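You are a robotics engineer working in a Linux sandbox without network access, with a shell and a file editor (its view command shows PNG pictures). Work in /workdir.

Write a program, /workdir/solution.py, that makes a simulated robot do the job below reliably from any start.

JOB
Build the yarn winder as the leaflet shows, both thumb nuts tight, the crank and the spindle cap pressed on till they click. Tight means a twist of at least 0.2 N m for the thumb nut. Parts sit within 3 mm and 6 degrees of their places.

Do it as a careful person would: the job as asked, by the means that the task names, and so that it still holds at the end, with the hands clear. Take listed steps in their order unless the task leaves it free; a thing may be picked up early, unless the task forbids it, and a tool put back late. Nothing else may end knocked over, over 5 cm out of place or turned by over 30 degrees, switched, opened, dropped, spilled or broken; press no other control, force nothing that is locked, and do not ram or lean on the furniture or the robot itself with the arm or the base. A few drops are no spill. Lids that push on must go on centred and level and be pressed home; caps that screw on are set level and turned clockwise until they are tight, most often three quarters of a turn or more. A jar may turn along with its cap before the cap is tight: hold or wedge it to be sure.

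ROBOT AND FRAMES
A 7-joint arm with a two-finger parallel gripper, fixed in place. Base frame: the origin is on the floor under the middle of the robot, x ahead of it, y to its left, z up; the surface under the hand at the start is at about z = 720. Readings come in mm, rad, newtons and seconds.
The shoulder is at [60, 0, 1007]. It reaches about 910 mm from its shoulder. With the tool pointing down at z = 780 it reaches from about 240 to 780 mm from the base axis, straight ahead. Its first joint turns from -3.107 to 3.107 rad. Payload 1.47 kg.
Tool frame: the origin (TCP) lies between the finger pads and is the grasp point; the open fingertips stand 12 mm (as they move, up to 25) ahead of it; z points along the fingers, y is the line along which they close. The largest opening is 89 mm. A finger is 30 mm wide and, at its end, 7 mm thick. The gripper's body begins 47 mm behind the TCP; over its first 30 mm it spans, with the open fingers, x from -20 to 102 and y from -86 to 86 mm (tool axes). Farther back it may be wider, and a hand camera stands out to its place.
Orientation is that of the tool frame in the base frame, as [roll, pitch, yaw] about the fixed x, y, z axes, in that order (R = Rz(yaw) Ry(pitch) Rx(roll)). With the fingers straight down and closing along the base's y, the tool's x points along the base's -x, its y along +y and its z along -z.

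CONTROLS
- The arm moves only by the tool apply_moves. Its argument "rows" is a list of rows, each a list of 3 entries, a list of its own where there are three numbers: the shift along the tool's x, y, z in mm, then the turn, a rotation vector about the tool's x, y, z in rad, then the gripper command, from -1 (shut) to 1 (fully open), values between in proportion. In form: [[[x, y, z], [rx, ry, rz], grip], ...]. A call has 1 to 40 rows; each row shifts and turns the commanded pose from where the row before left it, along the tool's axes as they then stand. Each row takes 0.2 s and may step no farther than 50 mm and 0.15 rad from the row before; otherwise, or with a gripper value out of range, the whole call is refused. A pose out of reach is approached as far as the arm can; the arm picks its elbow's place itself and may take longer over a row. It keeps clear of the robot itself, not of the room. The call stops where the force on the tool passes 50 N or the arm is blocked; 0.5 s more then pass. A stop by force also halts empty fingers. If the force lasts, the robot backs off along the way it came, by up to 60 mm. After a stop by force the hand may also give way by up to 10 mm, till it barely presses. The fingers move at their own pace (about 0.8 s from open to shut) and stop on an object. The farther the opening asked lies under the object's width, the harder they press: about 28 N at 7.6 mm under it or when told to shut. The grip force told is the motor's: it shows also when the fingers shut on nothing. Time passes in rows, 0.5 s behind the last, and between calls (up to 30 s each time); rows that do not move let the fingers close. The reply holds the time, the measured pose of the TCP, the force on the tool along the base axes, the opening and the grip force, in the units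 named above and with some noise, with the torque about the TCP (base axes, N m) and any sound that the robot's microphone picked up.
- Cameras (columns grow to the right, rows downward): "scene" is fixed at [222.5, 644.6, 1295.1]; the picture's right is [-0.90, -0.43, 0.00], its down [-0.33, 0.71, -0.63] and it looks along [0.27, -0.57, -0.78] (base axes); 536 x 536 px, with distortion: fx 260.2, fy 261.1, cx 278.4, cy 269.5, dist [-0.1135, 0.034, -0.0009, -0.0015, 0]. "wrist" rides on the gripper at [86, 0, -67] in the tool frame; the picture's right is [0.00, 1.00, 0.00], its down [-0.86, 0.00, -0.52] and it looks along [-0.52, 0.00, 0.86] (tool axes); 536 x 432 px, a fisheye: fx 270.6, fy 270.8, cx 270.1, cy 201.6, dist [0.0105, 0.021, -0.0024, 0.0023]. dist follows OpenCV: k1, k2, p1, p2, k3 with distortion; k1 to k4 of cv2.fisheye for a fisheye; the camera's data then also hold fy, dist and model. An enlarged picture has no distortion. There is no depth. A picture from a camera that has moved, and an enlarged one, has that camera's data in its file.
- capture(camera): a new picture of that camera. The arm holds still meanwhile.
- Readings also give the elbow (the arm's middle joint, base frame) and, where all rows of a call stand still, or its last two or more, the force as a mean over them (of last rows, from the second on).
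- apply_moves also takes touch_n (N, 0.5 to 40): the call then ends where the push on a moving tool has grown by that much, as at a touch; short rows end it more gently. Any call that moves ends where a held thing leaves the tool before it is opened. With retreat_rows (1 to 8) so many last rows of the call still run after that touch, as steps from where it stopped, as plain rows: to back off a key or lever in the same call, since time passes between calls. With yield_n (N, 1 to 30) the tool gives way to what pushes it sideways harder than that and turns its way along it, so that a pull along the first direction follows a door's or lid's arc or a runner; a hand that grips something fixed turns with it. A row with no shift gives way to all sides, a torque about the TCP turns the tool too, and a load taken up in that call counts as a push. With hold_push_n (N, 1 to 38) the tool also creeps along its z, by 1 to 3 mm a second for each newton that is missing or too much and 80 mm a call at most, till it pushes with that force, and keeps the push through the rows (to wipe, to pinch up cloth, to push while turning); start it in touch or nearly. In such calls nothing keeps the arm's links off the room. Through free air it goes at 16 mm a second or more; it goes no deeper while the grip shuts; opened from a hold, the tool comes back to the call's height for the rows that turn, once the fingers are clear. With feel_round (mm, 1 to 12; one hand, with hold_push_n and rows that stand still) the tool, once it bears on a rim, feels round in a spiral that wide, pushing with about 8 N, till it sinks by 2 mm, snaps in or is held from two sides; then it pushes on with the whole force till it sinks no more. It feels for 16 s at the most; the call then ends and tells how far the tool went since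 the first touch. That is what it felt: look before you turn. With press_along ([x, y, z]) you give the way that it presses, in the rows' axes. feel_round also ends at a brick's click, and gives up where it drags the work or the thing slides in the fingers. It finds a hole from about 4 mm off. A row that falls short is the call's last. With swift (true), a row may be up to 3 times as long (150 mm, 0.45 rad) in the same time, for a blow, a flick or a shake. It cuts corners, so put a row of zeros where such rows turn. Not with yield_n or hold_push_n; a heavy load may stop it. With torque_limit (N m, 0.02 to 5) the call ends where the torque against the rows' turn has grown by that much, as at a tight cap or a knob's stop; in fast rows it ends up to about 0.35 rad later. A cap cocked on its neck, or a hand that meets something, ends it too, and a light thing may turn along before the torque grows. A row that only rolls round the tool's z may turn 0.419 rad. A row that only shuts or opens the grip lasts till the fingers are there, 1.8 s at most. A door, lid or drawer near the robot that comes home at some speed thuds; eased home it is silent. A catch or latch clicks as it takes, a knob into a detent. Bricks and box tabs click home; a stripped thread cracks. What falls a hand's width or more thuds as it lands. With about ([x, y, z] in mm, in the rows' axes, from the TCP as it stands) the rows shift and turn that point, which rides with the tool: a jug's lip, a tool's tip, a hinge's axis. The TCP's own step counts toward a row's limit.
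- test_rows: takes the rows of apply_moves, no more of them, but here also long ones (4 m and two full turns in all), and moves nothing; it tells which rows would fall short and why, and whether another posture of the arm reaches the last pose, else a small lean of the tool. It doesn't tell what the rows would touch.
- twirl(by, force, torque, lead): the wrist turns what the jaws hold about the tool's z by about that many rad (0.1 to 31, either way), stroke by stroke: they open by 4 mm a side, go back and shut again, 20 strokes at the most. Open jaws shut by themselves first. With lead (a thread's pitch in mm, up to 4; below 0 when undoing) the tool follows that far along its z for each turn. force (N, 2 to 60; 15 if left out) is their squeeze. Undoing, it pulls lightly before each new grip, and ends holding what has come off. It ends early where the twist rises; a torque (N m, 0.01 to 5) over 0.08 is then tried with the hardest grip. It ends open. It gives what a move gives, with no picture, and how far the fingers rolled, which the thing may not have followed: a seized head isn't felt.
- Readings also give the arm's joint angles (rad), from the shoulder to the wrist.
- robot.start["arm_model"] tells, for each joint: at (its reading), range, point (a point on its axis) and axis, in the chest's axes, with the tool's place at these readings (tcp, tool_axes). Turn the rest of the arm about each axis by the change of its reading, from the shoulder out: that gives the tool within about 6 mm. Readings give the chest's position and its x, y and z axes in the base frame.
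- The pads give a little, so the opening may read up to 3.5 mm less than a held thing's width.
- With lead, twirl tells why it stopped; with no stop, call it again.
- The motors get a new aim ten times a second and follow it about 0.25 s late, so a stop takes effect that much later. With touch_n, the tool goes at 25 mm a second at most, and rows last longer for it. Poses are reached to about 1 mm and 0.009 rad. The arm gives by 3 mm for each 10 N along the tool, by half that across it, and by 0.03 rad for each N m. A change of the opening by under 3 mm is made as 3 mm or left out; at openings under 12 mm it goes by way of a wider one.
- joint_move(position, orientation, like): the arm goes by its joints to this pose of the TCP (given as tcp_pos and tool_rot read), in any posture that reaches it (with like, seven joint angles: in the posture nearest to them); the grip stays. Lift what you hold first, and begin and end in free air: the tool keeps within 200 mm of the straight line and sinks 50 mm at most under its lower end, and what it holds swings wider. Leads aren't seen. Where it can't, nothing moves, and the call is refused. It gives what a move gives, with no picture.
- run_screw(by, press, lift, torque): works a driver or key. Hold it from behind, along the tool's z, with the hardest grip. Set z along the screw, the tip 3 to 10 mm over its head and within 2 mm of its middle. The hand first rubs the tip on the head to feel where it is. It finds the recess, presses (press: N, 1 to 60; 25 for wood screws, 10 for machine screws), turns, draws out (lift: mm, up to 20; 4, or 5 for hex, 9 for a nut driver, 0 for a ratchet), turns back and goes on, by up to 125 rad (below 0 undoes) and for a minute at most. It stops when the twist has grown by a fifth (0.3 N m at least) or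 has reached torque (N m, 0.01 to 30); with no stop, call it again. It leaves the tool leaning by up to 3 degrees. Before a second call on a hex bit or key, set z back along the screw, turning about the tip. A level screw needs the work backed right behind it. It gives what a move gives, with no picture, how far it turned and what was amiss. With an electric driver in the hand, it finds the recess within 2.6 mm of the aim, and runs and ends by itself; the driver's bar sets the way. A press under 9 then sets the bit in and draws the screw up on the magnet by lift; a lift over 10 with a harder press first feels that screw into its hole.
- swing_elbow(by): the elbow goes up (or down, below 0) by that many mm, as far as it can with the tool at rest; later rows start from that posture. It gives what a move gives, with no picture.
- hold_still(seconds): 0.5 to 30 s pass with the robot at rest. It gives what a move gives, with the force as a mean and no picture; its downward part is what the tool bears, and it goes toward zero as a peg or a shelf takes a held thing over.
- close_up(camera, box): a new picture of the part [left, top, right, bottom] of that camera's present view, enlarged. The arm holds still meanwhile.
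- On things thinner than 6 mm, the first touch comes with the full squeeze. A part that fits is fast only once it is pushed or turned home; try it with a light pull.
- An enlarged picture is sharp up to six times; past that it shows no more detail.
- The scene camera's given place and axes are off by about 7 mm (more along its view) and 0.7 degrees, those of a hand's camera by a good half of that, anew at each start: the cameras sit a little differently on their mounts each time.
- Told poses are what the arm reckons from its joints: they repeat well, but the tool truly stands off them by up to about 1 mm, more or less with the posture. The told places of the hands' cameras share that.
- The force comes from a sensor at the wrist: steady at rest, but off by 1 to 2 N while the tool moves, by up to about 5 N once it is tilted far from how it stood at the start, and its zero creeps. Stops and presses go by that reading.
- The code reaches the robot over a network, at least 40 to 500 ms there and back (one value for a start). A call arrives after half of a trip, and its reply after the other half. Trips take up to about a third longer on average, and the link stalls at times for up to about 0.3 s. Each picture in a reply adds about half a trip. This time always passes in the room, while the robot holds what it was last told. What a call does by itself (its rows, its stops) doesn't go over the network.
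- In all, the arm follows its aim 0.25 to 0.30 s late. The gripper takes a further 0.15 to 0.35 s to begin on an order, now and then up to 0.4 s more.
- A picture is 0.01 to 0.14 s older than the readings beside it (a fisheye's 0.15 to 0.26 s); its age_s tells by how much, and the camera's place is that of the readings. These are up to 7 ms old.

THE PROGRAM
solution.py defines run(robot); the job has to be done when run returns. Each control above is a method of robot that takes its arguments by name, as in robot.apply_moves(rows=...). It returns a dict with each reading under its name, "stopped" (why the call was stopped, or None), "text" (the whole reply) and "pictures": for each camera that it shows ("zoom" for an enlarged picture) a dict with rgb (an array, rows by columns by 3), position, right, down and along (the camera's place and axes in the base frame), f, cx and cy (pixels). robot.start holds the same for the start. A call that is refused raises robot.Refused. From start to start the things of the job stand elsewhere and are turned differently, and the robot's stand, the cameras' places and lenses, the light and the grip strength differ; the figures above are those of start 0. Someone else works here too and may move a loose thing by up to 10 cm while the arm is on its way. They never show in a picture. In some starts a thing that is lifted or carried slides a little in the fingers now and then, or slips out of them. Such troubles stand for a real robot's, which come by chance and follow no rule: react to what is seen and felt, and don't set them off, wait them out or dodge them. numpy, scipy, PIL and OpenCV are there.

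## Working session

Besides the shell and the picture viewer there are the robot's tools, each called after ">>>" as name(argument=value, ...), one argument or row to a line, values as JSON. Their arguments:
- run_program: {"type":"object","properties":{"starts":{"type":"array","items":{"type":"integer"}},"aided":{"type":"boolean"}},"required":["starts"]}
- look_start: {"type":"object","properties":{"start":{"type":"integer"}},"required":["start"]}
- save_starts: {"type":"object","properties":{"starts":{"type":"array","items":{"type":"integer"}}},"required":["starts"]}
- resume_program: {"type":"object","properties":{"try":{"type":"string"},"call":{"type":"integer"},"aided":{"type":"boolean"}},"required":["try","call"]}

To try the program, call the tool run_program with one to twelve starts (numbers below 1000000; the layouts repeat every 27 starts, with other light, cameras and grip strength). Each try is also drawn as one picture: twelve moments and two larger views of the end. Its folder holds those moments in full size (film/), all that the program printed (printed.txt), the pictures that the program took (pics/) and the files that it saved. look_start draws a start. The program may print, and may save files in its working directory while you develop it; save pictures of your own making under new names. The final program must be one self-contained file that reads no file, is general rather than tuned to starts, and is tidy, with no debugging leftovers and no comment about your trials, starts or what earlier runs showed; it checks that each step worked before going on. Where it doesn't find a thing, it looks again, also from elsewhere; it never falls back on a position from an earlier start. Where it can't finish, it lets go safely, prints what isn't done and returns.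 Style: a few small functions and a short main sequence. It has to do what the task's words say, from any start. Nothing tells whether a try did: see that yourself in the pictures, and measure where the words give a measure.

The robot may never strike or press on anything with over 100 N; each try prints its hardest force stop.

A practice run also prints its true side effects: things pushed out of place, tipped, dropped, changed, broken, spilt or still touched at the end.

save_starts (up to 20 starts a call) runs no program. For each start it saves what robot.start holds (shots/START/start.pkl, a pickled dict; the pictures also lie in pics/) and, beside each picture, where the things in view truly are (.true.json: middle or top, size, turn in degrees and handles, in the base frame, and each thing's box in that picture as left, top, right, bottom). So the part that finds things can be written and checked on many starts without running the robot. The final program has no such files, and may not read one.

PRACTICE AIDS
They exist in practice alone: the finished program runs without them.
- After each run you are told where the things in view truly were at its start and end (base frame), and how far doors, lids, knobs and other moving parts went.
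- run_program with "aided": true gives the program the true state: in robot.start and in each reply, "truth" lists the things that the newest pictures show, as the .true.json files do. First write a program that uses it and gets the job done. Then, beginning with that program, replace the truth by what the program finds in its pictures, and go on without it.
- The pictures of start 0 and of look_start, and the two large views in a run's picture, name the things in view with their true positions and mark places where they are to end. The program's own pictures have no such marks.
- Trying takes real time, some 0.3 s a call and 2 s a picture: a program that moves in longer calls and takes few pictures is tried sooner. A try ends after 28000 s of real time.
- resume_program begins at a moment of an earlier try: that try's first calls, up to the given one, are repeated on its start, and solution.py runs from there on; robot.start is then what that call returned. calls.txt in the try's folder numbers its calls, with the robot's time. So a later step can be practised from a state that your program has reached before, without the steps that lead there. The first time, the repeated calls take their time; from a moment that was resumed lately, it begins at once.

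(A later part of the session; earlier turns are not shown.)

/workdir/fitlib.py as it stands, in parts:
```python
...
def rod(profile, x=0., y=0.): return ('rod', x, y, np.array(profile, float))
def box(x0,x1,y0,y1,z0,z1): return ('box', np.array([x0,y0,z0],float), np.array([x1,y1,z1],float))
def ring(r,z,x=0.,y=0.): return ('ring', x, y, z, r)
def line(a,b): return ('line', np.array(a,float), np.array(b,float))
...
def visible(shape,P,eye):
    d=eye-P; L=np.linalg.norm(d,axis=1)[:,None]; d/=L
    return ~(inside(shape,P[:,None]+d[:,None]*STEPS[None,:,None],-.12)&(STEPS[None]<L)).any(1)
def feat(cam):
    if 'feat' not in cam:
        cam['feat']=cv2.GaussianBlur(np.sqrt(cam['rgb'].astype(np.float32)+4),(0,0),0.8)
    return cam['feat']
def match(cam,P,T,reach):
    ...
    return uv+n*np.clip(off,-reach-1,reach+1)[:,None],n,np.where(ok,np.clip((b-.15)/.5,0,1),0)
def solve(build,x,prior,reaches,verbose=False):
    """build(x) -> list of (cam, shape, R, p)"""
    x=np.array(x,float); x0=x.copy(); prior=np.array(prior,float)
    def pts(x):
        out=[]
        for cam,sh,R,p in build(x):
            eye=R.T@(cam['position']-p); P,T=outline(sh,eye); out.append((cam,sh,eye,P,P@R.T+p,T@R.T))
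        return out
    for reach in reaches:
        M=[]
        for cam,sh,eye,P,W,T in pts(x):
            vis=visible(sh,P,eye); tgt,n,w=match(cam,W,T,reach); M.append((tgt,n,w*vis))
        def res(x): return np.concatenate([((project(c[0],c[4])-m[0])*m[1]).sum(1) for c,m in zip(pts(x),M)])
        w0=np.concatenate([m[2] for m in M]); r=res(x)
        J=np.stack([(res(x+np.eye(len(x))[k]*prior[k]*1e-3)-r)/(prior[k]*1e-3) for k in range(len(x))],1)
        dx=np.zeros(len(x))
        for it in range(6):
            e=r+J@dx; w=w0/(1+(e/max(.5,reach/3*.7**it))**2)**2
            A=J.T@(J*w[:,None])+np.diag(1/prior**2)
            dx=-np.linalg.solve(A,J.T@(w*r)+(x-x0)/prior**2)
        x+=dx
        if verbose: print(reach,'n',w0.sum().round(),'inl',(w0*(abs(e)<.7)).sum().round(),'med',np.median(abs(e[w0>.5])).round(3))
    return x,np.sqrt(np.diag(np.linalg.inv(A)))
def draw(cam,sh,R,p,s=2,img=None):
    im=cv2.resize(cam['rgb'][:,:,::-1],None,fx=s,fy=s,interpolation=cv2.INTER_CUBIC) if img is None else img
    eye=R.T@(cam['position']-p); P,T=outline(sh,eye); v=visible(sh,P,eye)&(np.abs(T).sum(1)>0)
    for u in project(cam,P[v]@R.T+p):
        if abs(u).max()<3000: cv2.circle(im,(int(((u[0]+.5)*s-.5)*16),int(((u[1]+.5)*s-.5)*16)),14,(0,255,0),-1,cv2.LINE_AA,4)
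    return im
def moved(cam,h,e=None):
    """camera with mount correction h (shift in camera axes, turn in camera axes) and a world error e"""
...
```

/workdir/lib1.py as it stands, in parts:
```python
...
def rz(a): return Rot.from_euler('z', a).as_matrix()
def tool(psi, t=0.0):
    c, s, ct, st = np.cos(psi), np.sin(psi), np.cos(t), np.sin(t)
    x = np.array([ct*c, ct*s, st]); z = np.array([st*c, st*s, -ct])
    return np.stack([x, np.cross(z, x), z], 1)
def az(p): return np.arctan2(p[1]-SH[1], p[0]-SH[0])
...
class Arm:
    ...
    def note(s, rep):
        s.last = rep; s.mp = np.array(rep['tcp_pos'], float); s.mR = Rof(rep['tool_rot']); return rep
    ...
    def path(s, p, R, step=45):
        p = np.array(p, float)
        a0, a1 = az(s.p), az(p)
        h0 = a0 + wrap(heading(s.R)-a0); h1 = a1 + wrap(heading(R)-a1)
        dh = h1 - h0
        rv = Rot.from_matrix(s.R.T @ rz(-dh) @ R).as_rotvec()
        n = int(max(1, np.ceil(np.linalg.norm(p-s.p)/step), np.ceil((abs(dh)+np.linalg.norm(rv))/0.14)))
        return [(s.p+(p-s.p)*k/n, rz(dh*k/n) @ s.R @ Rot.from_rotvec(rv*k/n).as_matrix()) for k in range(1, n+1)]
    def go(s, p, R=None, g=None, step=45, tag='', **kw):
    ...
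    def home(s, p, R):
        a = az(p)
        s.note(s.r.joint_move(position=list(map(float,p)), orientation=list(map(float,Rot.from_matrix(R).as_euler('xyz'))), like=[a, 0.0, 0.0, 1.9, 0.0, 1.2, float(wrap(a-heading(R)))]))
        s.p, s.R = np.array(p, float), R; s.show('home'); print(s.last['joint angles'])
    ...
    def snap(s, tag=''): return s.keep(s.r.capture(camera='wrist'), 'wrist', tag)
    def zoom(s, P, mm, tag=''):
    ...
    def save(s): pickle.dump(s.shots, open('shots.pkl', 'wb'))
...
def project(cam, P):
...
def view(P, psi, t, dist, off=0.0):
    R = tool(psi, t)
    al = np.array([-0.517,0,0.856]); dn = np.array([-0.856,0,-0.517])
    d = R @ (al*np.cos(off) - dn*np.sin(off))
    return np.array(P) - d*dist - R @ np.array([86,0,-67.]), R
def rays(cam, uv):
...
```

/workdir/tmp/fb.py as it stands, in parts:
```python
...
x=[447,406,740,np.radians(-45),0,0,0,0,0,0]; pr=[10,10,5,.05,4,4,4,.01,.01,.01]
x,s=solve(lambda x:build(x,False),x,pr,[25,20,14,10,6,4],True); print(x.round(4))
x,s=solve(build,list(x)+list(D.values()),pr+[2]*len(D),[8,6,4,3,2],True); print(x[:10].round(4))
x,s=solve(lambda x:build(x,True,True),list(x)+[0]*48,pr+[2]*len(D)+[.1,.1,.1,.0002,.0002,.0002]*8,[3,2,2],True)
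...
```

View /workdir/tmp/a.png

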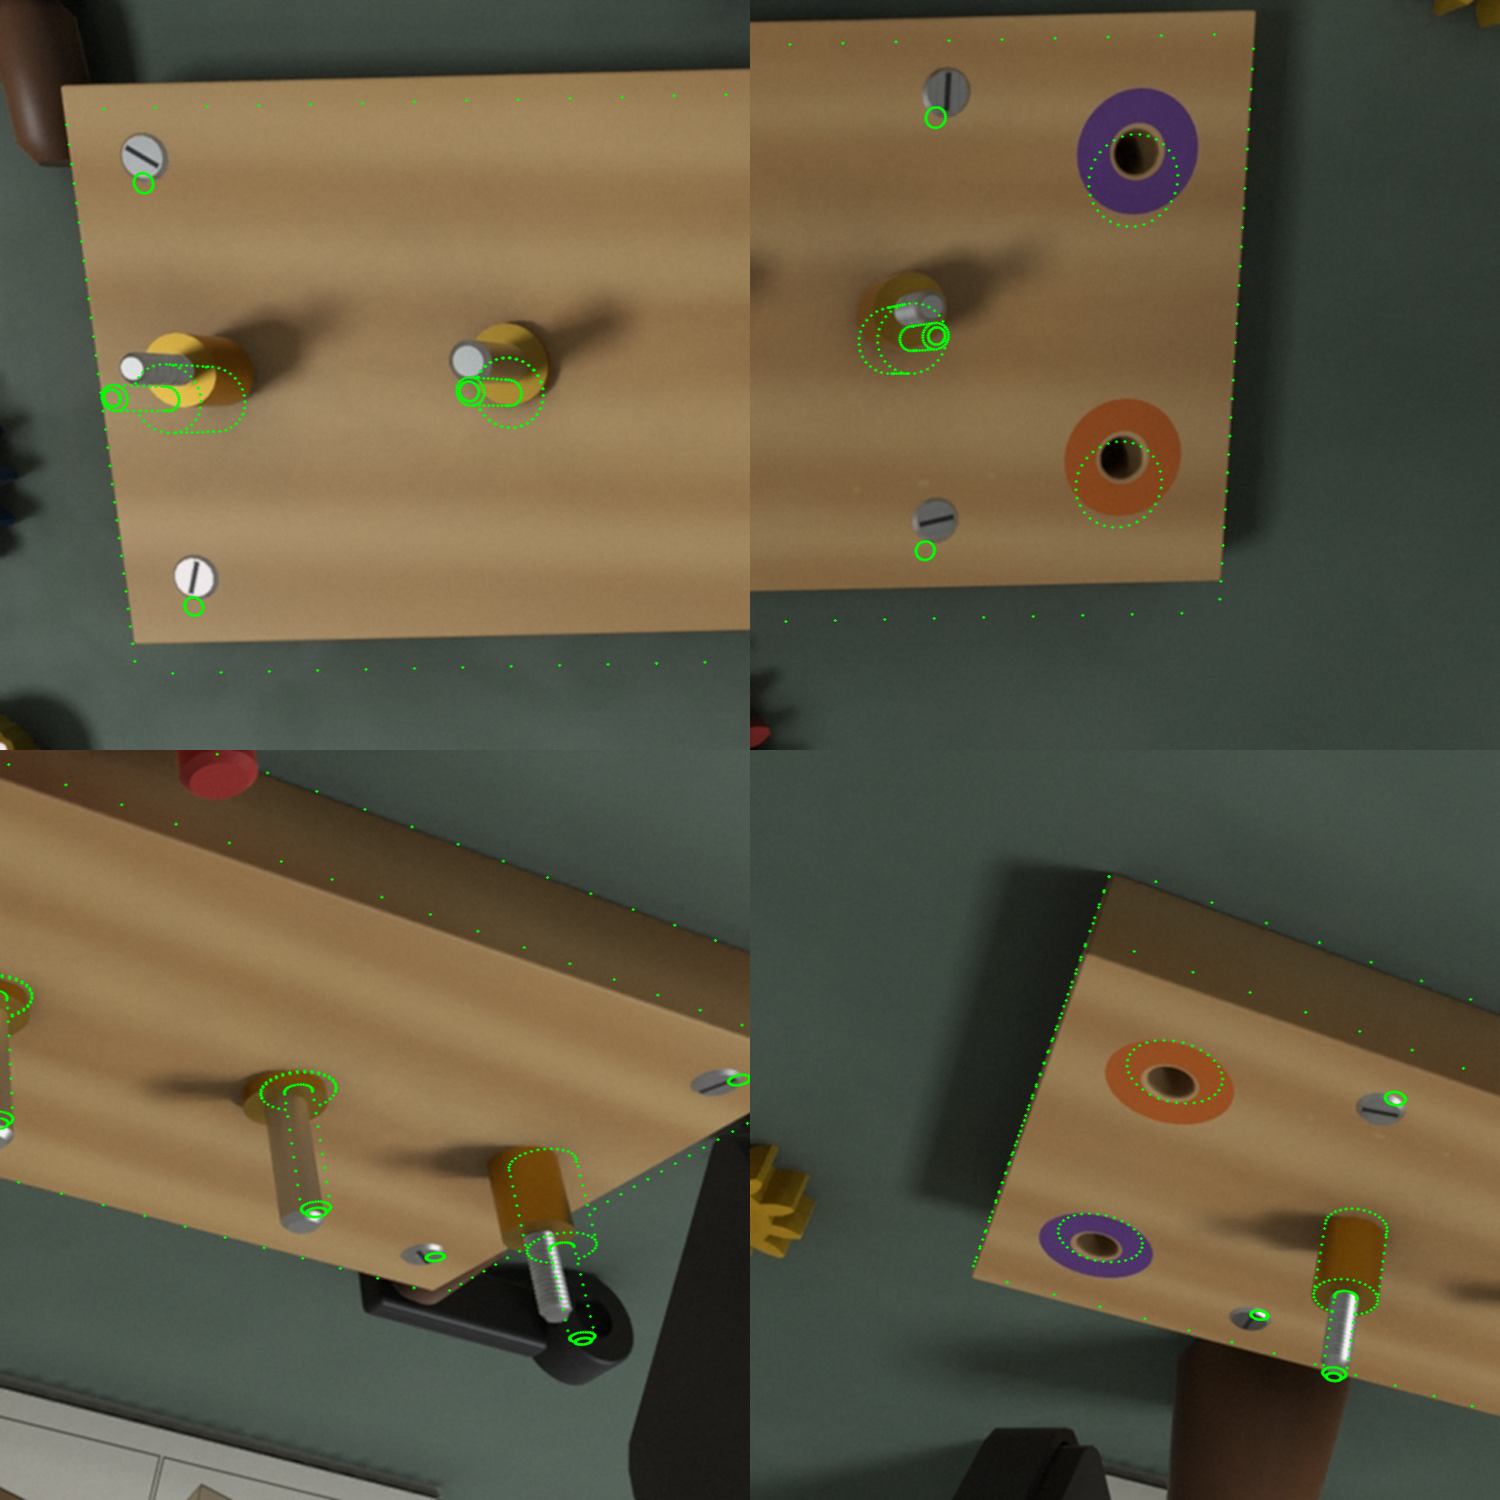

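```bash
cd /workdir; python3 - <<'EOF'
s=open('fitlib.py').read()
s=s.replace("def solve(",'''def vote(cam,P,T,reach_mm):
    uv=project(cam,P); t=project(cam,P+.1*T)-uv; L=np.linalg.norm(t,axis=1); t/=L[:,None]+1e-9
    n=np.stack([-t[:,1],t[:,0]],1); F=feat(cam); H,W=F.shape[:2]
    ok=(L>1e-3)&(uv[:,0]>3)&(uv[:,1]>3)&(uv[:,0]<W-4)&(uv[:,1]<H-4)
    if ok.sum()<8: return uv,n,ok*0.
    pxmm=cam['f']/np.median((P-cam['position'])@cam['along']); reach=reach_mm*pxmm
    st=max(1,reach/16); B=cv2.GaussianBlur(F,(0,0),st*.7)
    gx,gy=(cv2.Sobel(B,-1,*k,ksize=3,scale=st/4) for k in ((1,0),(0,1)))
    a=np.arange(-16,17)*st; sh=np.stack(np.meshgrid(a,a),-1).reshape(-1,2); sh=sh[np.hypot(*sh.T)<=reach+1]
    q=(uv[ok,None]+sh[None]).astype(np.float32); m=n[ok,None,None].astype(np.float32)
    X,Y=(cv2.remap(g,q[...,0],q[...,1],cv2.INTER_LINEAR) for g in (gx,gy))
    al=np.linalg.norm(X*m[...,0]+Y*m[...,1],axis=2); ac=np.linalg.norm(X*m[...,1]-Y*m[...,0],axis=2)
    sc=((al-ac)/(np.hypot(al,ac)+.6)).mean(0)
    return uv+sh[sc.argmax()],n,ok*1.
def solve(''')
s=s.replace("vis=visible(sh,P,eye); tgt,n,w=match(cam,W,T,reach); M.append((tgt,n,w*vis))","""vis=visible(sh,P,eye); tgt,n,w=match(cam,W,T,abs(reach))
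            if reach<0: w=w*0; tgt[vis],n[vis],w[vis]=vote(cam,W[vis],T[vis],-reach)
            M.append((tgt,n,w*vis))""")
s=s.replace("w=w0/(1+(e/max(.5,reach/3*.7**it))**2)**2","w=w0/(1+(e/max(.5,(reach/2 if reach>0 else -reach*4)*.7**it))**2)**2")
open('fitlib.py','w').write(s)
s=open('tmp/fb.py').read()
s=s.replace("[25,20,14,10,6,4]","[-18,-8,6,4]").replace("[8,6,4,3,2]","[5,4,3,2]")
open('tmp/fb.py','w').write(s)
EOF
time python3 tmp/fb.py
```

```text
-18 n 10983.0 inl 2569.0 med 1.502
-8 n 10866.0 inl 3632.0 med 1.076
6 n 10244.0 inl 3130.0 med 1.202
4 n 9821.0 inl 3475.0 med 1.02
[ 4.583393e+02  4.123525e+02  7.399438e+02 -7.822000e-01 -1.645400e+00
 -1.192300e+00 -2.879200e+00 -1.800000e-03 -4.200000e-03 -2.800000e-03]
5 n 10038.0 inl 4952.0 med 0.718
4 n 10077.0 inl 5510.0 med 0.613
3 n 9933.0 inl 5730.0 med 0.56
2 n 9897.0 inl 6120.0 med 0.507
[ 4.579050e+02  4.129602e+02  7.421047e+02 -7.821000e-01 -2.958800e+00
  1.353400e+00 -1.058410e+01  1.400000e-03 -6.000000e-04 -1.300000e-03]
3 n 10541.0 inl 6486.0 med 0.478
2 n 10183.0 inl 6677.0 med 0.435
2 n 10238.0 inl 6755.0 med 0.421
[ 4.578811e+02  4.129554e+02  7.416491e+02 -7.825000e-01 -3.159900e+00
  1.143300e+00 -1.000550e+01  1.400000e-03 -2.000000e-04 -6.000000e-04] [0.0633 0.0705 0.2418 0.0008 0.1463 0.1998 0.3709 0.0004 0.0005 0.0007]
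{'L': 157.44, 'W': 55.99, 'H': 21.27, 'p1': -132.4, 'r': -72.51, 'b': -5.8, 'y': 36.61, 'p2': 87.32, 's1': -142.57, 's2': 97.76, 'sy': 42.05, 'sr': 4.07, 'sz': 0.79, 'gx': 135.43, 'gy': 29.98, 'gr': 11.75, 'hr': 4.2, 'wr': 7.96, 'wz': 2.91, 'pr': 3.73, 'pz': 26.95, 'sp': 6.82, 'spz': 16.1, 'tr': 2.64, 'tz': 35.08}
[[-0.13 -0.06 -0.04 -0.11  0.15  0.19]
 [-0.17  0.21  0.06  0.3   0.25  0.05]
 [ 0.04  0.01 -0.01  0.03 -0.03 -0.09]
 [ 0.06  0.   -0.09 -0.03  0.03 -0.17]
 [ 0.08 -0.23 -0.02 -0.33 -0.14  0.03]
 [ 0.08  0.04  0.09  0.04 -0.11  0.  ]
 [-0.11 -0.06 -0.06 -0.09  0.14  0.1 ]
 [ 0.15  0.09  0.07  0.09 -0.16 -0.19]]
real	0m10.101s
user	0m11.050s
sys	0m0.312s
```

View /workdir/tmp/a.png

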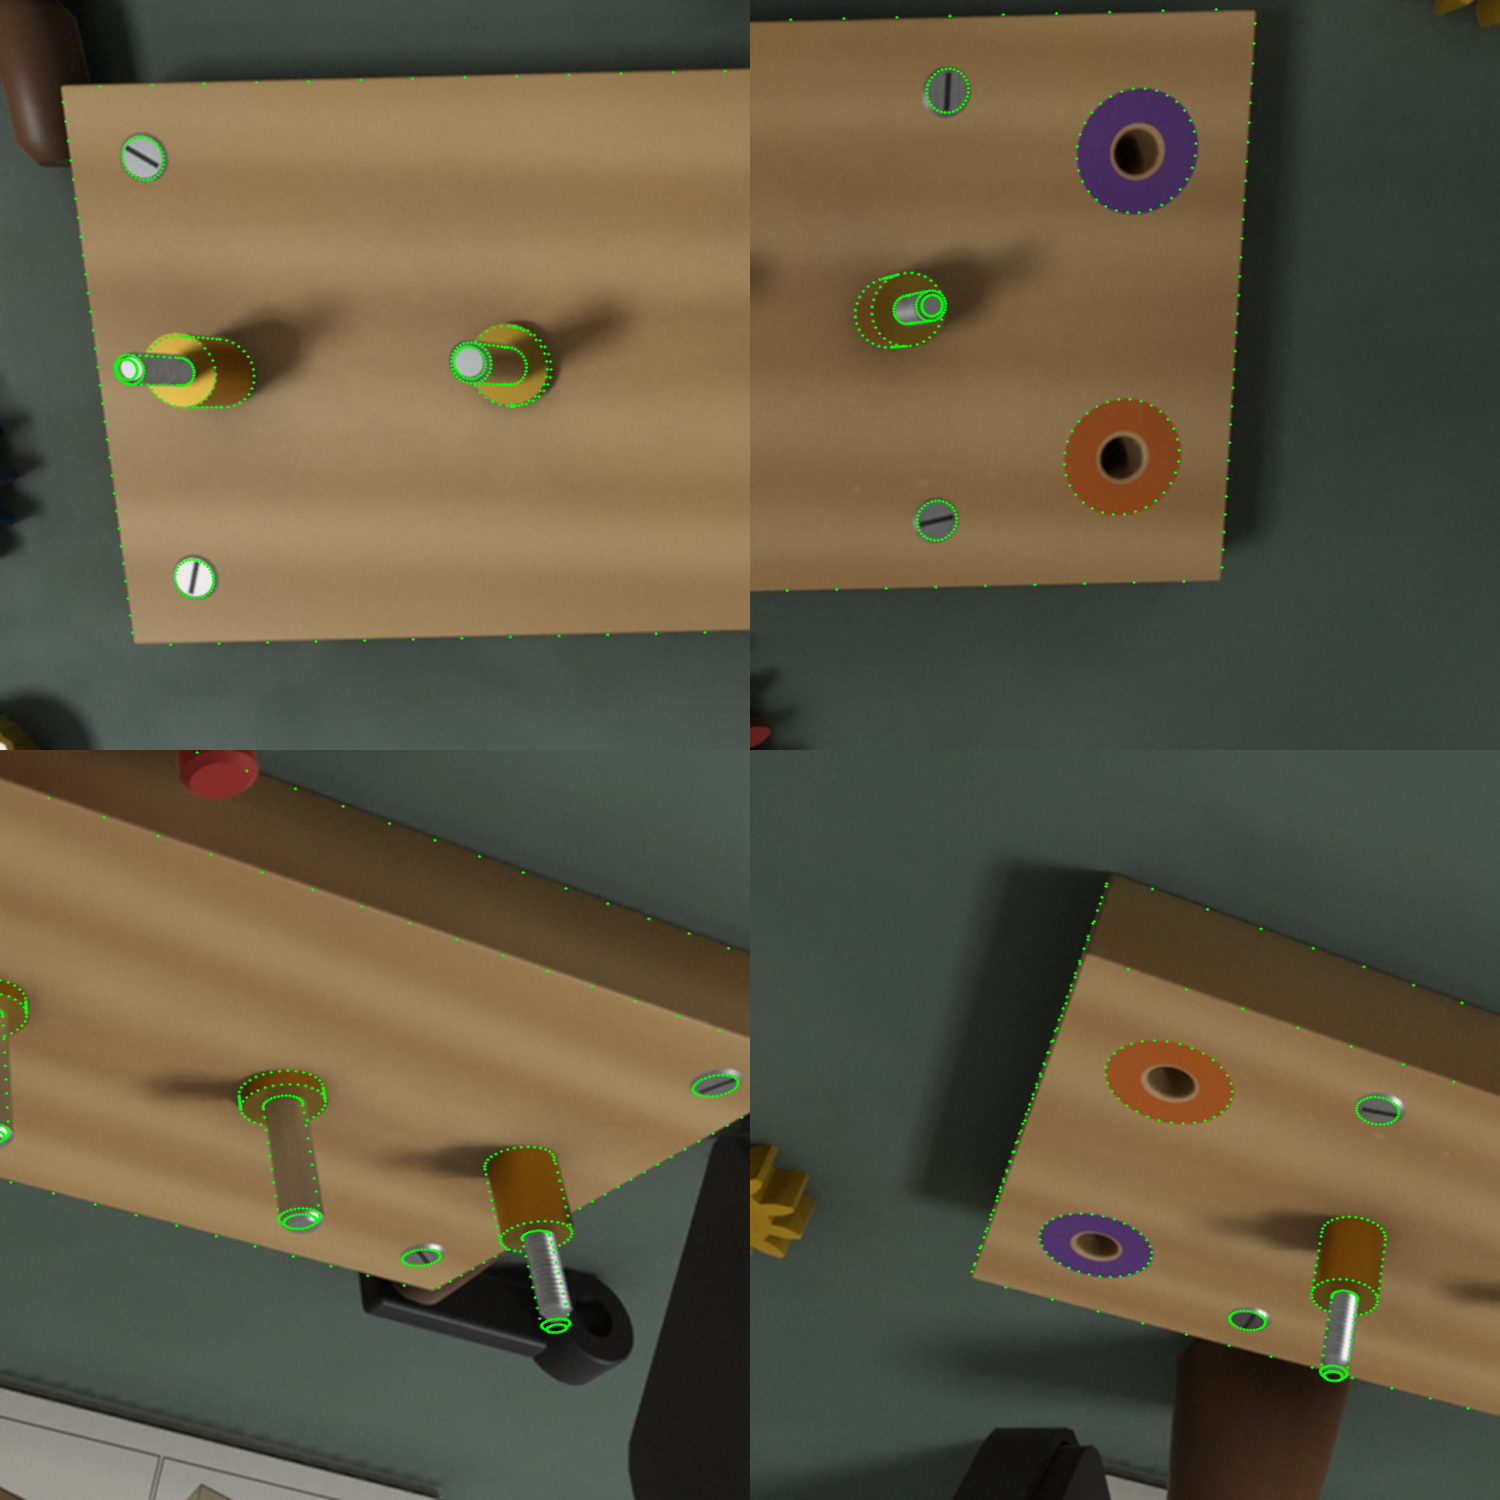

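```bash
cd /workdir; cat >> fitlib.py <<'EOF'
import json
def load(run,n):
    import glob
    f=glob.glob(f'/workdir/runs/{run}/pics/{n:03d}_*.json')[0]
    c={k:(np.array(v) if isinstance(v,list) else v) for k,v in json.load(open(f)).items()}
    c['rgb']=cv2.imread(f[:-4]+'png')[:,:,::-1].copy(); return c
def teeth(n,z,w0=2.1,w1=1.8,w2=.6):
    r=1.5*n; out=[]
    for k in range(n):
        R=rz(2*np.pi*k/n)
        for s in (-1,1):
            out+=[line(R@[r-3.5,s*w0,z],R@[r-.3,s*w1,z]),line(R@[r+.3,s*w1*.93,z],R@[r+2.5,s*w2,z])]
        out.append(line(R@rz(np.pi/n)@[r-3.75,-1.2,z],R@rz(np.pi/n)@[r-3.75,1.2,z]))
    return out
EOF
cat > tmp/fp.py <<'EOF'
import sys; sys.path.insert(0,'/workdir')
from fitlib import *
S=pickle.load(open('runs/009_start0/shots.pkl','rb'))[:14]
L8={n:load('008_start0',n) for n in (15,20,24,29,34,39,44,48,54,59,64,68,74,79,84)}
L6={n:load('006_start0',n) for n in (9,15,21,27,38,44,50,62,68)}
D=dict(L=156,W=55.5,H=21,p1=-131,r=-71.8,b=-5.8,y=36.2,p2=86.4,s1=-141,s2=96.8,sy=41.6,sr=4.1,gx=134,gy=29.7,gr=11.6,wr=8,wz=3,pr=3.8,pz=27,sp=7,spz=16,tr=2.7,tz=34,
 PR=40,Pz=6,Pr=24,PH=18,Ph=5.3,BL=125,BW=17,b1=-108.7,br=-49.5,bb=16.5,by=58.5,b2=108.7,bh=9.5,bs=3.4,du=-.5,dv=-.5,fs=0)
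keys=list(D)
def base(d):
    H=d['H']
    sh=[box(-d['L'],d['L'],-d['W'],d['W'],0,H)]
    for k in 'rby': sh.append(rod([(H,d['wr']),(H+d['wz'],d['wr']),(H+d['wz'],d['pr']),(H+d['pz'],d['pr'])],d[k]))
    for k in ('p1','p2'): sh.append(rod([(H,d['sp']),(H+d['spz'],d['sp']),(H+d['spz'],d['tr']),(H+d['tz'],d['tr'])],d[k]))
    for s in (-1,1):
        sh+=[ring(d['sr'],H+.8,d['s1'],s*d['sy']),ring(d['sr'],H+.8,d['s2'],s*d['sy']),ring(d['gr'],H+0.2,d['gx'],s*d['gy'])]
    return sh
def platter(d): return [rod([(0,d['PR']),(d['Pz'],d['PR']),(d['Pz'],d['Pr']),(18,d['Pr'])]),ring(d['Ph'],18)]
def bridge(d): return [box(-d['BL'],d['BL'],-d['BW'],d['BW'],10,18)]+[ring(d['bs'],18,d[k]) for k in('b1','b2')]+[ring(d['bh'],18,d[k]) for k in('br','bb','by')]
def cam(c,x,d):
    c=moved(c,x[4:10]); c['cx']+=d['du']; c['cy']+=d['dv']; c['f']*=1+d['fs']/100; return c
def build(x,dims=True):
    d=dict(zip(keys,x[15:])) if dims else D
    out=[(cam(c,x,d),base(d),rz(x[3]),np.array([x[0],x[1],720+x[2]])) for c in S+[L6[38],L6[62],L6[68],L8[44]]]
    out+=[(cam(c,x,d),platter(d),np.eye(3),np.array([x[10],x[11],720+x[2]])) for c in (L8[24],L8[29],S[4],S[10],S[11])]
    out+=[(cam(c,x,d),bridge(d),rz(x[14]),np.array([x[12],x[13],720+x[2]])) for c in (L8[44],L8[48],S[4],S[13])]
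    return out
x=[458,413,0,-.782,-3,1,-7,0.001,0,0,467,171,222,347,np.radians(-51)]; pr=[10,10,1,.05,4,4,4,.01,.01,.01,1,1,1,1,.02]
x,s=solve(lambda x:build(x,False),x,pr,[-4,5,4],True); print(x.round(4))
x,s=solve(build,list(x)+list(D.values()),pr+[2]*len(D),[5,4,3,2,2],True); print(x[:15].round(4)); print({k:round(float(v),2) for k,v in zip(keys,x[15:])})
pickle.dump(x,open('tmp/x0.pkl','wb'))
B=build(x)
cv2.imwrite('tmp/a.png',np.vstack([np.hstack([draw(*B[i],s=1.2) for i in r]) for r in ((14,15),(19,23))]))
EOF
time python3 tmp/fp.py
```

```text
-4 n 13709.0 inl 6875.0 med 0.698
5 n 12957.0 inl 5417.0 med 0.88
4 n 12693.0 inl 5696.0 med 0.82
[ 4.583126e+02  4.127729e+02 -8.710000e-02 -7.829000e-01 -2.478700e+00
  9.800000e-02 -8.101000e+00  6.000000e-04 -3.900000e-03 -4.000000e-04
  4.675943e+02  1.722461e+02  2.232957e+02  3.479335e+02 -8.937000e-01]
5 n 12869.0 inl 7547.0 med 0.538
4 n 12990.0 inl 8048.0 med 0.492
3 n 12740.0 inl 8219.0 med 0.46
2 n 12226.0 inl 8299.0 med 0.426
2 n 12184.0 inl 8322.0 med 0.419
[ 4.577752e+02  4.130127e+02 -5.682000e-01 -7.814000e-01 -3.749500e+00
  1.164700e+00 -1.070430e+01  1.400000e-03  3.000000e-04 -6.000000e-04
  4.678380e+02  1.719594e+02  2.223994e+02  3.474320e+02 -8.937000e-01]
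{'L': 157.49, 'W': 55.94, 'H': 22.34, 'p1': -132.19, 'r': -72.31, 'b': -5.74, 'y': 36.83, 'p2': 87.55, 's1': -142.33, 's2': 97.91, 'sy': 42.01, 'sr': 4.08, 'gx': 135.57, 'gy': 30.01, 'gr': 11.82, 'wr': 7.93, 'wz': 3.04, 'pr': 3.98, 'pz': 26.98, 'sp': 6.84, 'spz': 16.2, 'tr': 2.72, 'tz': 32.91, 'PR': 39.82, 'Pz': 6.08, 'Pr': 23.87, 'PH': 18.0, 'Ph': 4.72, 'BL': 125.14, 'BW': 17.26, 'b1': -109.98, 'br': -49.94, 'bb': 16.6, 'by': 59.18, 'b2': 109.84, 'bh': 9.1, 'bs': 2.77, 'du': -0.64, 'dv': -0.05, 'fs': 0.16}
real	0m9.922s
user	0m10.554s
sys	0m0.284s
```

```bash
cd /workdir; cat > tmp/pc.py <<'EOF'
import sys; sys.path.insert(0,'/workdir')
from fitlib import *
S=pickle.load(open('runs/009_start0/shots.pkl','rb'))
def cmp(a,b,off):
    a=dict(a);b=dict(b)
    for c in (a,b): c['cx']+=off; c['cy']+=off
    uv=np.stack(np.meshgrid(np.arange(536.),np.arange(536.)),-1).reshape(-1,2)
    q=project(a,a['position']+100*rays(b,uv)).reshape(536,536,2).astype(np.float32)
    w=cv2.remap(a['rgb'],q[...,0],q[...,1],cv2.INTER_CUBIC)
    g=[cv2.GaussianBlur(cv2.cvtColor(i,cv2.COLOR_RGB2GRAY).astype(np.float32),(0,0),s) for i,s in ((b['rgb'],4),(w,3))]
    M=np.eye(2,3,dtype=np.float32); _,M=cv2.findTransformECC(g[0],g[1],M,cv2.MOTION_AFFINE,(3,100,1e-6))
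    return (M@[268,268,1]-268).round(2), (M[:,:2]-np.eye(2)).round(4).ravel(), round(b['f']/a['f'],2)
for i,j in ((0,1),(0,2),(0,3),(6,7),(6,8),(6,9)): print(cmp(S[i],S[j],0),cmp(S[i],S[j],-.5)[0])
for i,j in ((8,9),(14,15),(26,27),(43,44)): print('fish',cmp(load('006_start0',i),load('006_start0',j),0),cmp(load('006_start0',i),load('006_start0',j),-.5)[0])
EOF
python3 tmp/pc.py
```

```text
(array([-1.63,  0.95]), array([-0.0028,  0.0028, -0.0004, -0.0008]), 3.26) [-0.5   2.08]
(array([-3.64, -0.85]), array([-0.0017,  0.005 , -0.0016,  0.002 ]), 3.53) [-2.29  0.43]
(array([-2.8 , -0.98]), array([-0.0016,  0.001 , -0.0006,  0.0008]), 3.31) [-1.65  0.18]
(array([-5.46,  3.97]), array([ 0.0024,  0.0021,  0.0048, -0.0022]), 3.63) [-4.07  5.32]
(array([-3.37,  2.65]), array([-0.0016, -0.0039,  0.002 , -0.0025]), 3.27) [-2.25  3.78]
(array([-2.7 ,  1.26]), array([ 0.0004, -0.001 ,  0.0024, -0.0008]), 2.72) [-1.84  2.12]
fish (array([-1.07,  5.6 ]), array([-0.0005, -0.0058,  0.0028, -0.0456]), 2.67) [-0.04  6.91]
fish (array([-4.2 , -2.95]), array([-0.0039, -0.0011, -0.0051, -0.0109]), 3.98) [-2.68 -1.45]
fish (array([-8.93,  1.56]), array([-0.0032, -0.0068,  0.0031, -0.0177]), 4.27) [-7.29  3.21]Traceback (most recent call last):
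  File "/workdir/tmp/pc.py", line 14, in <module>
    for i,j in ((8,9),(14,15),(26,27),(43,44)): print('fish',cmp(load('006_start0',i),load('006_start0',j),0),cmp(load('006_start0',i),load('006_start0',j),-.5)[0])
                                                             ~~~^^^^^^^^^^^^^^^^^^^^^^^^^^^^^^^^^^^^^^^^^^^^^
  File "/workdir/tmp/pc.py", line 11, in cmp
    M=np.eye(2,3,dtype=np.float32); _,M=cv2.findTransformECC(g[0],g[1],M,cv2.MOTION_AFFINE,(3,100,1e-6))
                                        ~~~~~~~~~~~~~~~~~~~~^^^^^^^^^^^^^^^^^^^^^^^^^^^^^^^^^^^^^^^^^^^^
cv2.error: OpenCV(4.12.0) /io/opencv/modules/video/src/ecc.cpp:589: error: (-7:Iterations do not converge) The algorithm stopped before its convergence. The correlation is going to be minimized. Images may be uncorrelated or non-overlapped in function 'findTransformECC'
```

```bash
cd /workdir; python3 -c "
from fitlib import *
S=pickle.load(open('runs/009_start0/shots.pkl','rb'))
for i in (0,1,2,3,6,7,8,9): print(S[i]['position'],S[i]['right'],S[i]['along'],S[i]['f'],S[i]['cx'],S[i]['cy'],S[i]['age_s'],S[i]['tcp'])
"
cat lib1.py > solution.py; cat >> solution.py <<'EOF'
def run(robot):
    a = Arm(robot)
    D = np.radians
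    B = np.array([458., 413, 745]); u = np.array([np.cos(D(-45)), np.sin(D(-45)), 0])
    a.home([400, 280, 1000], tool(D(36), 0))
    def look(P, psi, t, dist, off, mm, mm2=None):
        tcp, R = view(P, az(P)+D(psi), D(t), dist, D(off))
        a.go(tcp, R, step=40)
        a.note(robot.hold_still(seconds=0.6))
        a.zoom(P, mm, 'base')
        if mm2:
            for k in (-105, 0, 105): a.zoom(P+k*u, mm2, 'part')
            a.snap('fish')
    look(B, 0, 20, 300, 10, 350, 130)
    look(B, -70, 5, 300, 20, 350)
    look(B, -150, 0, 300, 10, 350)
    look(B, -150, -20, 330, -5, 350, 130)
    look(B, -60, 25, 330, 5, 350)
    look(B, 70, 5, 300, 20, 350)
    look(B, 140, 5, 300, 20, 350)
    look(B, 0, 0, 280, 25, 350)
    goal = np.array([420., 400, 880]); R = tool(D(40))
    a.go(goal, R)
    def mv(d, tag):
        a.p = a.p + d
        r = a.note(robot.apply_moves(rows=[[list(map(float, a.R.T @ d)), [0,0,0], 1], [[0,0,0],[0,0,0],1], [[0,0,0],[0,0,0],1]]))
        print(tag, np.round(a.p-goal,1), np.round(a.mp-goal,1), np.round(1e3*Rot.from_matrix(a.mR@a.R.T).as_rotvec()), a.last['joint angles'])
    print('DEAD')
    mv(np.zeros(3), '0')
    for k in range(12): mv(np.array([.3,0,0]), 'x')
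    for k in range(8): mv(np.array([-.3,0,0]), '-x')
    for k in range(8): mv(np.array([0,.3,0]), 'y')
    for k in range(3):
        mv(np.array([0,0,5.]), 'z'); mv(np.array([0,0,-5.]), '-z')
    for k in range(6): mv(np.array([0,0,-2.]), '-z')
    a.save()
EOF
```

```text
[ 466.7  389.8 1044.4] [ 0.692  -0.7218  0.0011] [-0.1386 -0.1345 -0.9811] 326.6 271.3 355.6 0.2 [424.6 348.8 952. ]
[ 466.6  389.8 1044.7] [ 0.6922 -0.7217  0.001 ] [-0.1379 -0.1337 -0.9814] 1065.5 686.8 494.8 0.206 [424.6 348.8 952. ]
[ 466.6  389.7 1044.7] [ 0.6922 -0.7217  0.0009] [-0.1377 -0.1334 -0.9814] 1153.2 275.3 490.6 0.188 [424.6 348.8 952. ]
[ 466.6  389.7 1044.7] [ 0.6921 -0.7218  0.0009] [-0.1377 -0.1332 -0.9815] 1082.6 -140.5 473.2 0.194 [424.6 348.8 952. ]
[385.2 122.7 929.6] [-9.590e-01  2.834e-01  6.000e-04] [ 0.22    0.746  -0.6286] 398.7 269.1 217.5 0.188 [414.1 221.6 895.7]
[385.1 122.7 929.6] [-9.592e-01  2.827e-01  4.000e-04] [ 0.2195  0.7459 -0.6289] 1448.0 -96.0 7.9 0.204 [414.1 221.6 895.7]
[385.2 122.5 929.6] [-9.592e-01  2.827e-01  5.000e-04] [ 0.2195  0.7458 -0.629 ] 1303.5 270.8 151.7 0.197 [414.1 221.6 895.7]
[385.2 122.5 929.6] [-9.592e-01  2.828e-01  5.000e-04] [ 0.2195  0.7458 -0.629 ] 1085.7 633.0 295.9 0.213 [414.1 221.6 895.7]
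```

>>> run_program(
  starts=[0],
)

```text
start 0: the program ran to its end; ended at 92 s after 75 calls; force stops 0; side effects: none; picture: runs/010_start0/film.png
truly, at the start (base frame, mm): red gear middle [400.0, 322.0, 747.0], turned -25.0 degrees; blue gear middle [290.0, 551.0, 735.0], turned -170.0 degrees; spindle gear middle [664.0, 314.0, 796.0], turned 104.0 degrees; gear bridge middle [222.0, 347.0, 734.0], turned -51.0 degrees; cone platter middle [467.0, 171.0, 729.0], turned -134.0 degrees; winding cone middle [585.0, 429.0, 761.0], turned -2.0 degrees; tall yarn guide middle [614.0, 106.0, 794.0], turned 13.0 degrees; short yarn guide middle [556.0, 92.0, 772.0], turned 13.0 degrees; thumb nut middle [253.0, 495.0, 727.0], turned 48.0 degrees; thumb nut middle [503.0, 490.0, 727.0], turned 111.0 degrees; winder crank middle [364.0, 592.0, 730.0], turned -57.0 degrees; spindle cap middle [691.0, 183.0, 729.0], turned -101.0 degrees; guide block middle [585.0, 99.0, 732.0], turned -77.0 degrees; bridge rest middle [222.0, 347.0, 725.0], turned -51.0 degrees
truly, at the end (base frame, mm): red gear middle [400.0, 322.0, 747.0], turned -25.0 degrees; blue gear middle [290.0, 551.0, 735.0], turned -170.0 degrees; spindle gear middle [664.0, 314.0, 796.0], turned 104.0 degrees; gear bridge middle [222.0, 347.0, 734.0], turned -51.0 degrees; cone platter middle [467.0, 171.0, 729.0], turned -134.0 degrees; winding cone middle [585.0, 429.0, 761.0], turned -2.0 degrees; tall yarn guide middle [614.0, 106.0, 794.0], turned 13.0 degrees; short yarn guide middle [556.0, 92.0, 772.0], turned 13.0 degrees; thumb nut middle [253.0, 495.0, 727.0], turned 48.0 degrees; thumb nut middle [503.0, 490.0, 727.0], turned 111.0 degrees; winder crank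 middle [364.0, 592.0, 730.0], turned -57.0 degrees; spindle cap middle [691.0, 183.0, 729.0], turned -101.0 degrees; bridge rest middle [222.0, 347.0, 725.0], turned -51.0 degrees; leaflet middle [603.0, 660.0, 853.0], turned -49.0 degrees; guide block middle [585.0, 99.0, 732.0], turned -77.0 degrees; yellow braiding bobbin middle [203.0, 723.0, 738.0], turned -45.0 degrees
 [ 2. -1. -0.] [0.876, 0.318, -0.045, 1.89, 0.017, 0.932, 0.126]
-x [2.4 0.  0. ] [ 2.  -0.4  0.8] [ 2. -1. -0.] [0.876, 0.318, -0.045, 1.89, 0.017, 0.932, 0.126]
-x [2.1 0.  0. ] [ 2.  -0.4  0.8] [ 2. -1. -0.] [0.876, 0.318, -0.045, 1.89, 0.017, 0.932, 0.126]
-x [1.8 0.  0. ] [ 2.  -0.4  0.8] [ 2. -1. -0.] [0.876, 0.318, -0.045, 1.89, 0.017, 0.932, 0.126]
-x [1.5 0.  0. ] [ 2.  -0.4  0.8] [ 2. -1. -0.] [0.876, 0.318, -0.045, 1.89, 0.017, 0.932, 0.126]
-x [1.2 0.  0. ] [ 1.1 -0.9  0.6] [ 2. -1. -0.] [0.876, 0.314, -0.045, 1.895, 0.016, 0.93, 0.126]
y [1.2 0.3 0. ] [0.5 0.1 0.7] [ 2. -1. -0.] [0.878, 0.316, -0.044, 1.894, 0.016, 0.93, 0.127]
y [1.2 0.6 0. ] [0.5 0.1 0.7] [ 2. -1. -0.] [0.878, 0.316, -0.044, 1.894, 0.016, 0.93, 0.127]
y [1.2 0.9 0. ] [0.5 0.1 0.7] [ 2. -1. -0.] [0.878, 0.316, -0.044, 1.894, 0.016, 0.93, 0.127]
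y [1.2 1.2 0. ] [1.6 0.5 0.8] [ 2. -1. -0.] [0.876, 0.319, -0.044, 1.888, 0.016, 0.932, 0.127]
y [1.2 1.5 0. ] [1.2 1.6 0.7] [ 2. -1. -0.] [0.878, 0.321, -0.044, 1.887, 0.016, 0.932, 0.129]
y [1.2 1.8 0. ] [1.3 1.4 0.7] [ 2. -1. -0.] [0.878, 0.321, -0.044, 1.887, 0.016, 0.932, 0.129]
y [1.2 2.1 0. ] [1.3 1.4 0.7] [ 2. -1. -0.] [0.878, 0.321, -0.044, 1.887, 0.016, 0.932, 0.129]
y [1.2 2.4 0. ] [1.3 1.4 0.7] [ 2. -1. -0.] [0.878, 0.321, -0.044, 1.887, 0.016, 0.932, 0.129]
z [1.2 2.4 5. ] [1.3 1.7 5.4] [ 2. -1. -0.] [0.878, 0.314, -0.044, 1.881, 0.016, 0.944, 0.129]
-z [1.2 2.4 0. ] [1.3 1.6 0.3] [ 2. -1. -0.] [0.876, 0.323, -0.042, 1.885, 0.016, 0.932, 0.129]
z [1.2 2.4 5. ] [0.9 1.6 5.4] [ 2. -1. -0.] [0.876, 0.314, -0.042, 1.881, 0.016, 0.944, 0.129]
-z [1.2 2.4 0. ] [1.2 1.9 0.4] [ 2. -1. -0.] [0.876, 0.321, -0.04, 1.887, 0.016, 0.932, 0.129]
z [1.2 2.4 5. ] [1.4 1.6 4.8] [ 2. -1. -0.] [0.876, 0.316, -0.04, 1.881, 0.014, 0.942, 0.129]
-z [1.2 2.4 0. ] [1.3 1.6 0.4] [ 2. -1. -0.] [0.874, 0.321, -0.04, 1.887, 0.016, 0.932, 0.129]
-z [ 1.2  2.4 -2. ] [ 1.3  1.5 -1.9] [ 2. -1. -0.] [0.874, 0.325, -0.04, 1.888, 0.016, 0.927, 0.129]
-z [ 1.2  2.4 -4. ] [ 1.3  1.6 -3.9] [ 2. -1. -0.] [0.874, 0.328, -0.038, 1.89, 0.016, 0.922, 0.129]
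-z [ 1.2  2.4 -6. ] [ 1.1  1.8 -5.7] [ 2. -1. -0.] [0.874, 0.33, -0.038, 1.894, 0.016, 0.916, 0.129]
-z [ 1.2  2.4 -8. ] [ 1.3  1.6 -7.6] [ 2. -1. -0.] [0.874, 0.333, -0.038, 1.895, 0.016, 0.913, 0.129]
-z [  1.2   2.4 -10. ] [ 1.4  1.9 -9.6] [ 2. -1. -0.] [0.874, 0.335, -0.038, 1.897, 0.016, 0.908, 0.129]
-z [  1.2   2.4 -12. ] [  1.2   1.9 -11.7] [ 2. -1. -0.] [0.873, 0.339, -0.038, 1.899, 0.016, 0.902, 0.129]
```

```bash
cd /workdir; grep -A15 DEAD runs/010_start0/printed.txt; cat > tmp/fb2.py <<'EOF'
import sys; sys.path.insert(0,'/workdir')
from fitlib import *
S=pickle.load(open('runs/010_start0/shots.pkl','rb'))
D=dict(x0=-135,x1=180,W=56,H=22,p1=-110,r=-50,b=16.6,y=59.2,p2=110,s1=-120,s2=120,sy=42,sr=4.1,gx=158,gy=30,gr=11.8,hr=4.2,wr=8,wz=3,pr=4,pz=27,sp=7,spz=16,tr=2.8,tz=33,du=-.5,dv=-.5,fs=0,fu=0,fv=0)
keys=list(D)
def base(d):
    H=d['H']
    sh=[box(d['x0'],d['x1'],-d['W'],d['W'],0,H)]
    for k in 'rby': sh.append(rod([(H,d['wr']),(H+d['wz'],d['wr']),(H+d['wz'],d['pr']),(H+d['pz'],d['pr'])],d[k]))
    for k in ('p1','p2'): sh.append(rod([(H,d['sp']),(H+d['spz'],d['sp']),(H+d['spz'],d['tr']),(H+d['tz'],d['tr'])],d[k]))
    for s in (-1,1):
        sh+=[ring(d['sr'],H+.8,d['s1'],s*d['sy']),ring(d['sr'],H+.8,d['s2'],s*d['sy']),ring(d['gr'],H+0.2,d['gx'],s*d['gy']),ring(d['hr'],H+0.2,d['gx'],s*d['gy'])]
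    return sh
grp=[0,0,0,0,0,1,2,3,3,3,3,3,4,5,6,7]
def cam(c,x,d,e):
    c=moved(c,x[4:10],e); f=c.get('model')=='fisheye'; c['cx']+=d['fu' if f else 'du']; c['cy']+=d['fv' if f else 'dv']; c['f']*=1+d['fs']/100; return c
def build(x,dims=True,err=False):
    d=dict(zip(keys,x[10:10+len(keys)])) if dims else D
    sh=base(d); E=x[10+len(keys):].reshape(-1,6) if err else None
    return [(cam(c,x,d,E[g] if err else None),sh,rz(x[3]),x[:3]) for c,g in zip(S,grp)]
x=[442,428.8,720,-.7814,-3.7,1.2,-10.7,0.001,0,0]; pr=[10,10,1,.05,4,4,4,.01,.01,.01]
x,s=solve(lambda x:build(x,False),x,pr,[-3,4,3,2],True); print(x.round(4))
x,s=solve(build,list(x)+list(D.values()),pr+[1]*len(D),[3,2],True); print(x[:10].round(4)); print({k:round(float(v),2) for k,v in zip(keys,x[10:])})
x,s=solve(lambda x:build(x,True,True),list(x)+[0]*48,pr+[1]*len(D)+[.3,.3,.3,.001,.001,.001]*8,[3,2,2],True)
print(x[:10].round(4),s[:10].round(4)); print({k:round(float(v),2) for k,v in zip(keys,x[10:])}); print((x[10+len(keys):].reshape(-1,6)*[1,1,1,1e3,1e3,1e3]).round(2))
EOF
python3 tmp/fb2.py
```

```text
DEAD
0 [0. 0. 0.] [-0.1 -0.3  0.6] [ 2. -1. -0.] [0.88, 0.312, -0.045, 1.897, 0.016, 0.93, 0.127]
x [0.3 0.  0. ] [-0.1 -0.3  0.6] [ 2. -1. -0.] [0.88, 0.314, -0.045, 1.897, 0.016, 0.93, 0.127]
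x [0.6 0.  0. ] [0.9 0.  0.6] [ 2. -1. -0.] [0.878, 0.316, -0.045, 1.894, 0.017, 0.93, 0.127]
x [0.9 0.  0. ] [0.9 0.  0.7] [ 2. -1. -0.] [0.878, 0.316, -0.045, 1.894, 0.017, 0.93, 0.127]
x [1.2 0.  0. ] [0.9 0.  0.7] [ 2. -1. -0.] [0.878, 0.316, -0.045, 1.894, 0.017, 0.93, 0.127]
x [1.5 0.  0. ] [ 1.1 -0.8  0.7] [ 2. -1. -0.] [0.876, 0.314, -0.045, 1.895, 0.017, 0.93, 0.126]
x [1.8 0.  0. ] [ 2.  -0.4  0.6] [ 2. -1. -0.] [0.876, 0.318, -0.045, 1.89, 0.017, 0.932, 0.124]
x [2.1 0.  0. ] [ 2.  -0.4  0.6] [ 2. -1. -0.] [0.876, 0.318, -0.045, 1.89, 0.017, 0.932, 0.126]
x [2.4 0.  0. ] [ 2.  -0.4  0.6] [ 2. -1. -0.] [0.876, 0.318, -0.045, 1.89, 0.017, 0.932, 0.126]
x [2.7 0.  0. ] [ 2.  -0.4  0.6] [ 2. -1. -0.] [0.876, 0.318, -0.045, 1.89, 0.017, 0.932, 0.126]
x [3. 0. 0.] [2.9 0.1 0.7] [ 2. -1. -0.] [0.876, 0.321, -0.045, 1.887, 0.017, 0.932, 0.124]
x [3.3 0.  0. ] [2.8 0.1 0.7] [ 2. -1. -0.] [0.876, 0.321, -0.045, 1.887, 0.017, 0.932, 0.124]
x [3.6 0.  0. ] [ 3.3 -1.   0.8] [ 2. -1. -0.] [0.874, 0.319, -0.045, 1.888, 0.017, 0.932, 0.122]
-x [3.3 0.  0. ] [ 3.3 -1.   0.8] [ 2. -1. -0.] [0.874, 0.319, -0.045, 1.888, 0.017, 0.932, 0.122]
-x [3. 0. 0.] [ 3.3 -1.   0.8] [ 2. -1. -0.] [0.874, 0.319, -0.045, 1.888, 0.017, 0.932, 0.122]
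-3 n 12614.0 inl 11058.0 med 0.257
4 n 12135.0 inl 8157.0 med 0.428
3 n 11970.0 inl 8283.0 med 0.416
2 n 11633.0 inl 8350.0 med 0.397
[ 4.418519e+02  4.287882e+02  7.200335e+02 -7.830000e-01 -3.947600e+00
  1.559200e+00 -1.056860e+01  2.400000e-03  0.000000e+00 -3.000000e-04]
3 n 11978.0 inl 8921.0 med 0.293
2 n 11638.0 inl 9100.0 med 0.277
[ 4.418916e+02  4.287555e+02  7.199900e+02 -7.836000e-01 -3.699700e+00
  1.645700e+00 -1.054950e+01  2.400000e-03 -7.000000e-04  1.000000e-04]
{'x0': -134.96, 'x1': 179.98, 'W': 56.02, 'H': 22.03, 'p1': -110.01, 'r': -50.04, 'b': 16.58, 'y': 59.14, 'p2': 109.94, 's1': -120.12, 's2': 120.36, 'sy': 42.03, 'sr': 3.99, 'gx': 157.92, 'gy': 30.0, 'gr': 11.77, 'hr': 3.73, 'wr': 7.95, 'wz': 3.09, 'pr': 3.98, 'pz': 26.9, 'sp': 6.89, 'spz': 16.16, 'tr': 2.87, 'tz': 32.53, 'du': -0.4, 'dv': -0.27, 'fs': 0.02, 'fu': -0.63, 'fv': -0.61}
3 n 11977.0 inl 9092.0 med 0.279
2 n 11631.0 inl 9183.0 med 0.265
2 n 11619.0 inl 9203.0 med 0.265
[ 4.418515e+02  4.287168e+02  7.197494e+02 -7.833000e-01 -3.809100e+00
  1.138500e+00 -1.033330e+01  1.400000e-03 -3.000000e-04 -1.000000e-04] [2.863e-01 2.750e-01 5.700e-01 1.600e-03 2.472e-01 3.643e-01 8.508e-01
 6.000e-04 1.000e-03 1.400e-03]
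{'x0': -134.98, 'x1': 179.94, 'W': 56.03, 'H': 22.01, 'p1': -110.05, 'r': -50.06, 'b': 16.57, 'y': 59.15, 'p2': 109.96, 's1': -120.13, 's2': 120.45, 'sy': 42.04, 'sr': 3.99, 'gx': 157.95, 'gy': 30.01, 'gr': 11.77, 'hr': 3.7, 'wr': 7.94, 'wz': 3.06, 'pr': 3.98, 'pz': 26.84, 'sp': 6.9, 'spz': 16.14, 'tr': 2.86, 'tz': 32.42, 'du': -0.39, 'dv': -0.38, 'fs': -0.01, 'fu': -0.62, 'fv': -0.63}
[[-0.11 -0.02  0.05 -0.35  0.11  0.19]
 [ 0.04  0.   -0.04 -0.   -0.05 -0.25]
 [-0.08 -0.01 -0.07 -0.15 -0.07  0.16]
 [ 0.06  0.1  -0.15 -0.19 -0.04  0.18]
 [ 0.04  0.01  0.03  0.07  0.06  0.12]
 [-0.03 -0.02  0.29  0.    0.21 -0.34]
 [ 0.   -0.   -0.13 -0.03  0.05  0.25]
 [ 0.07 -0.07  0.04 -0.3  -0.17 -0.32]]
```

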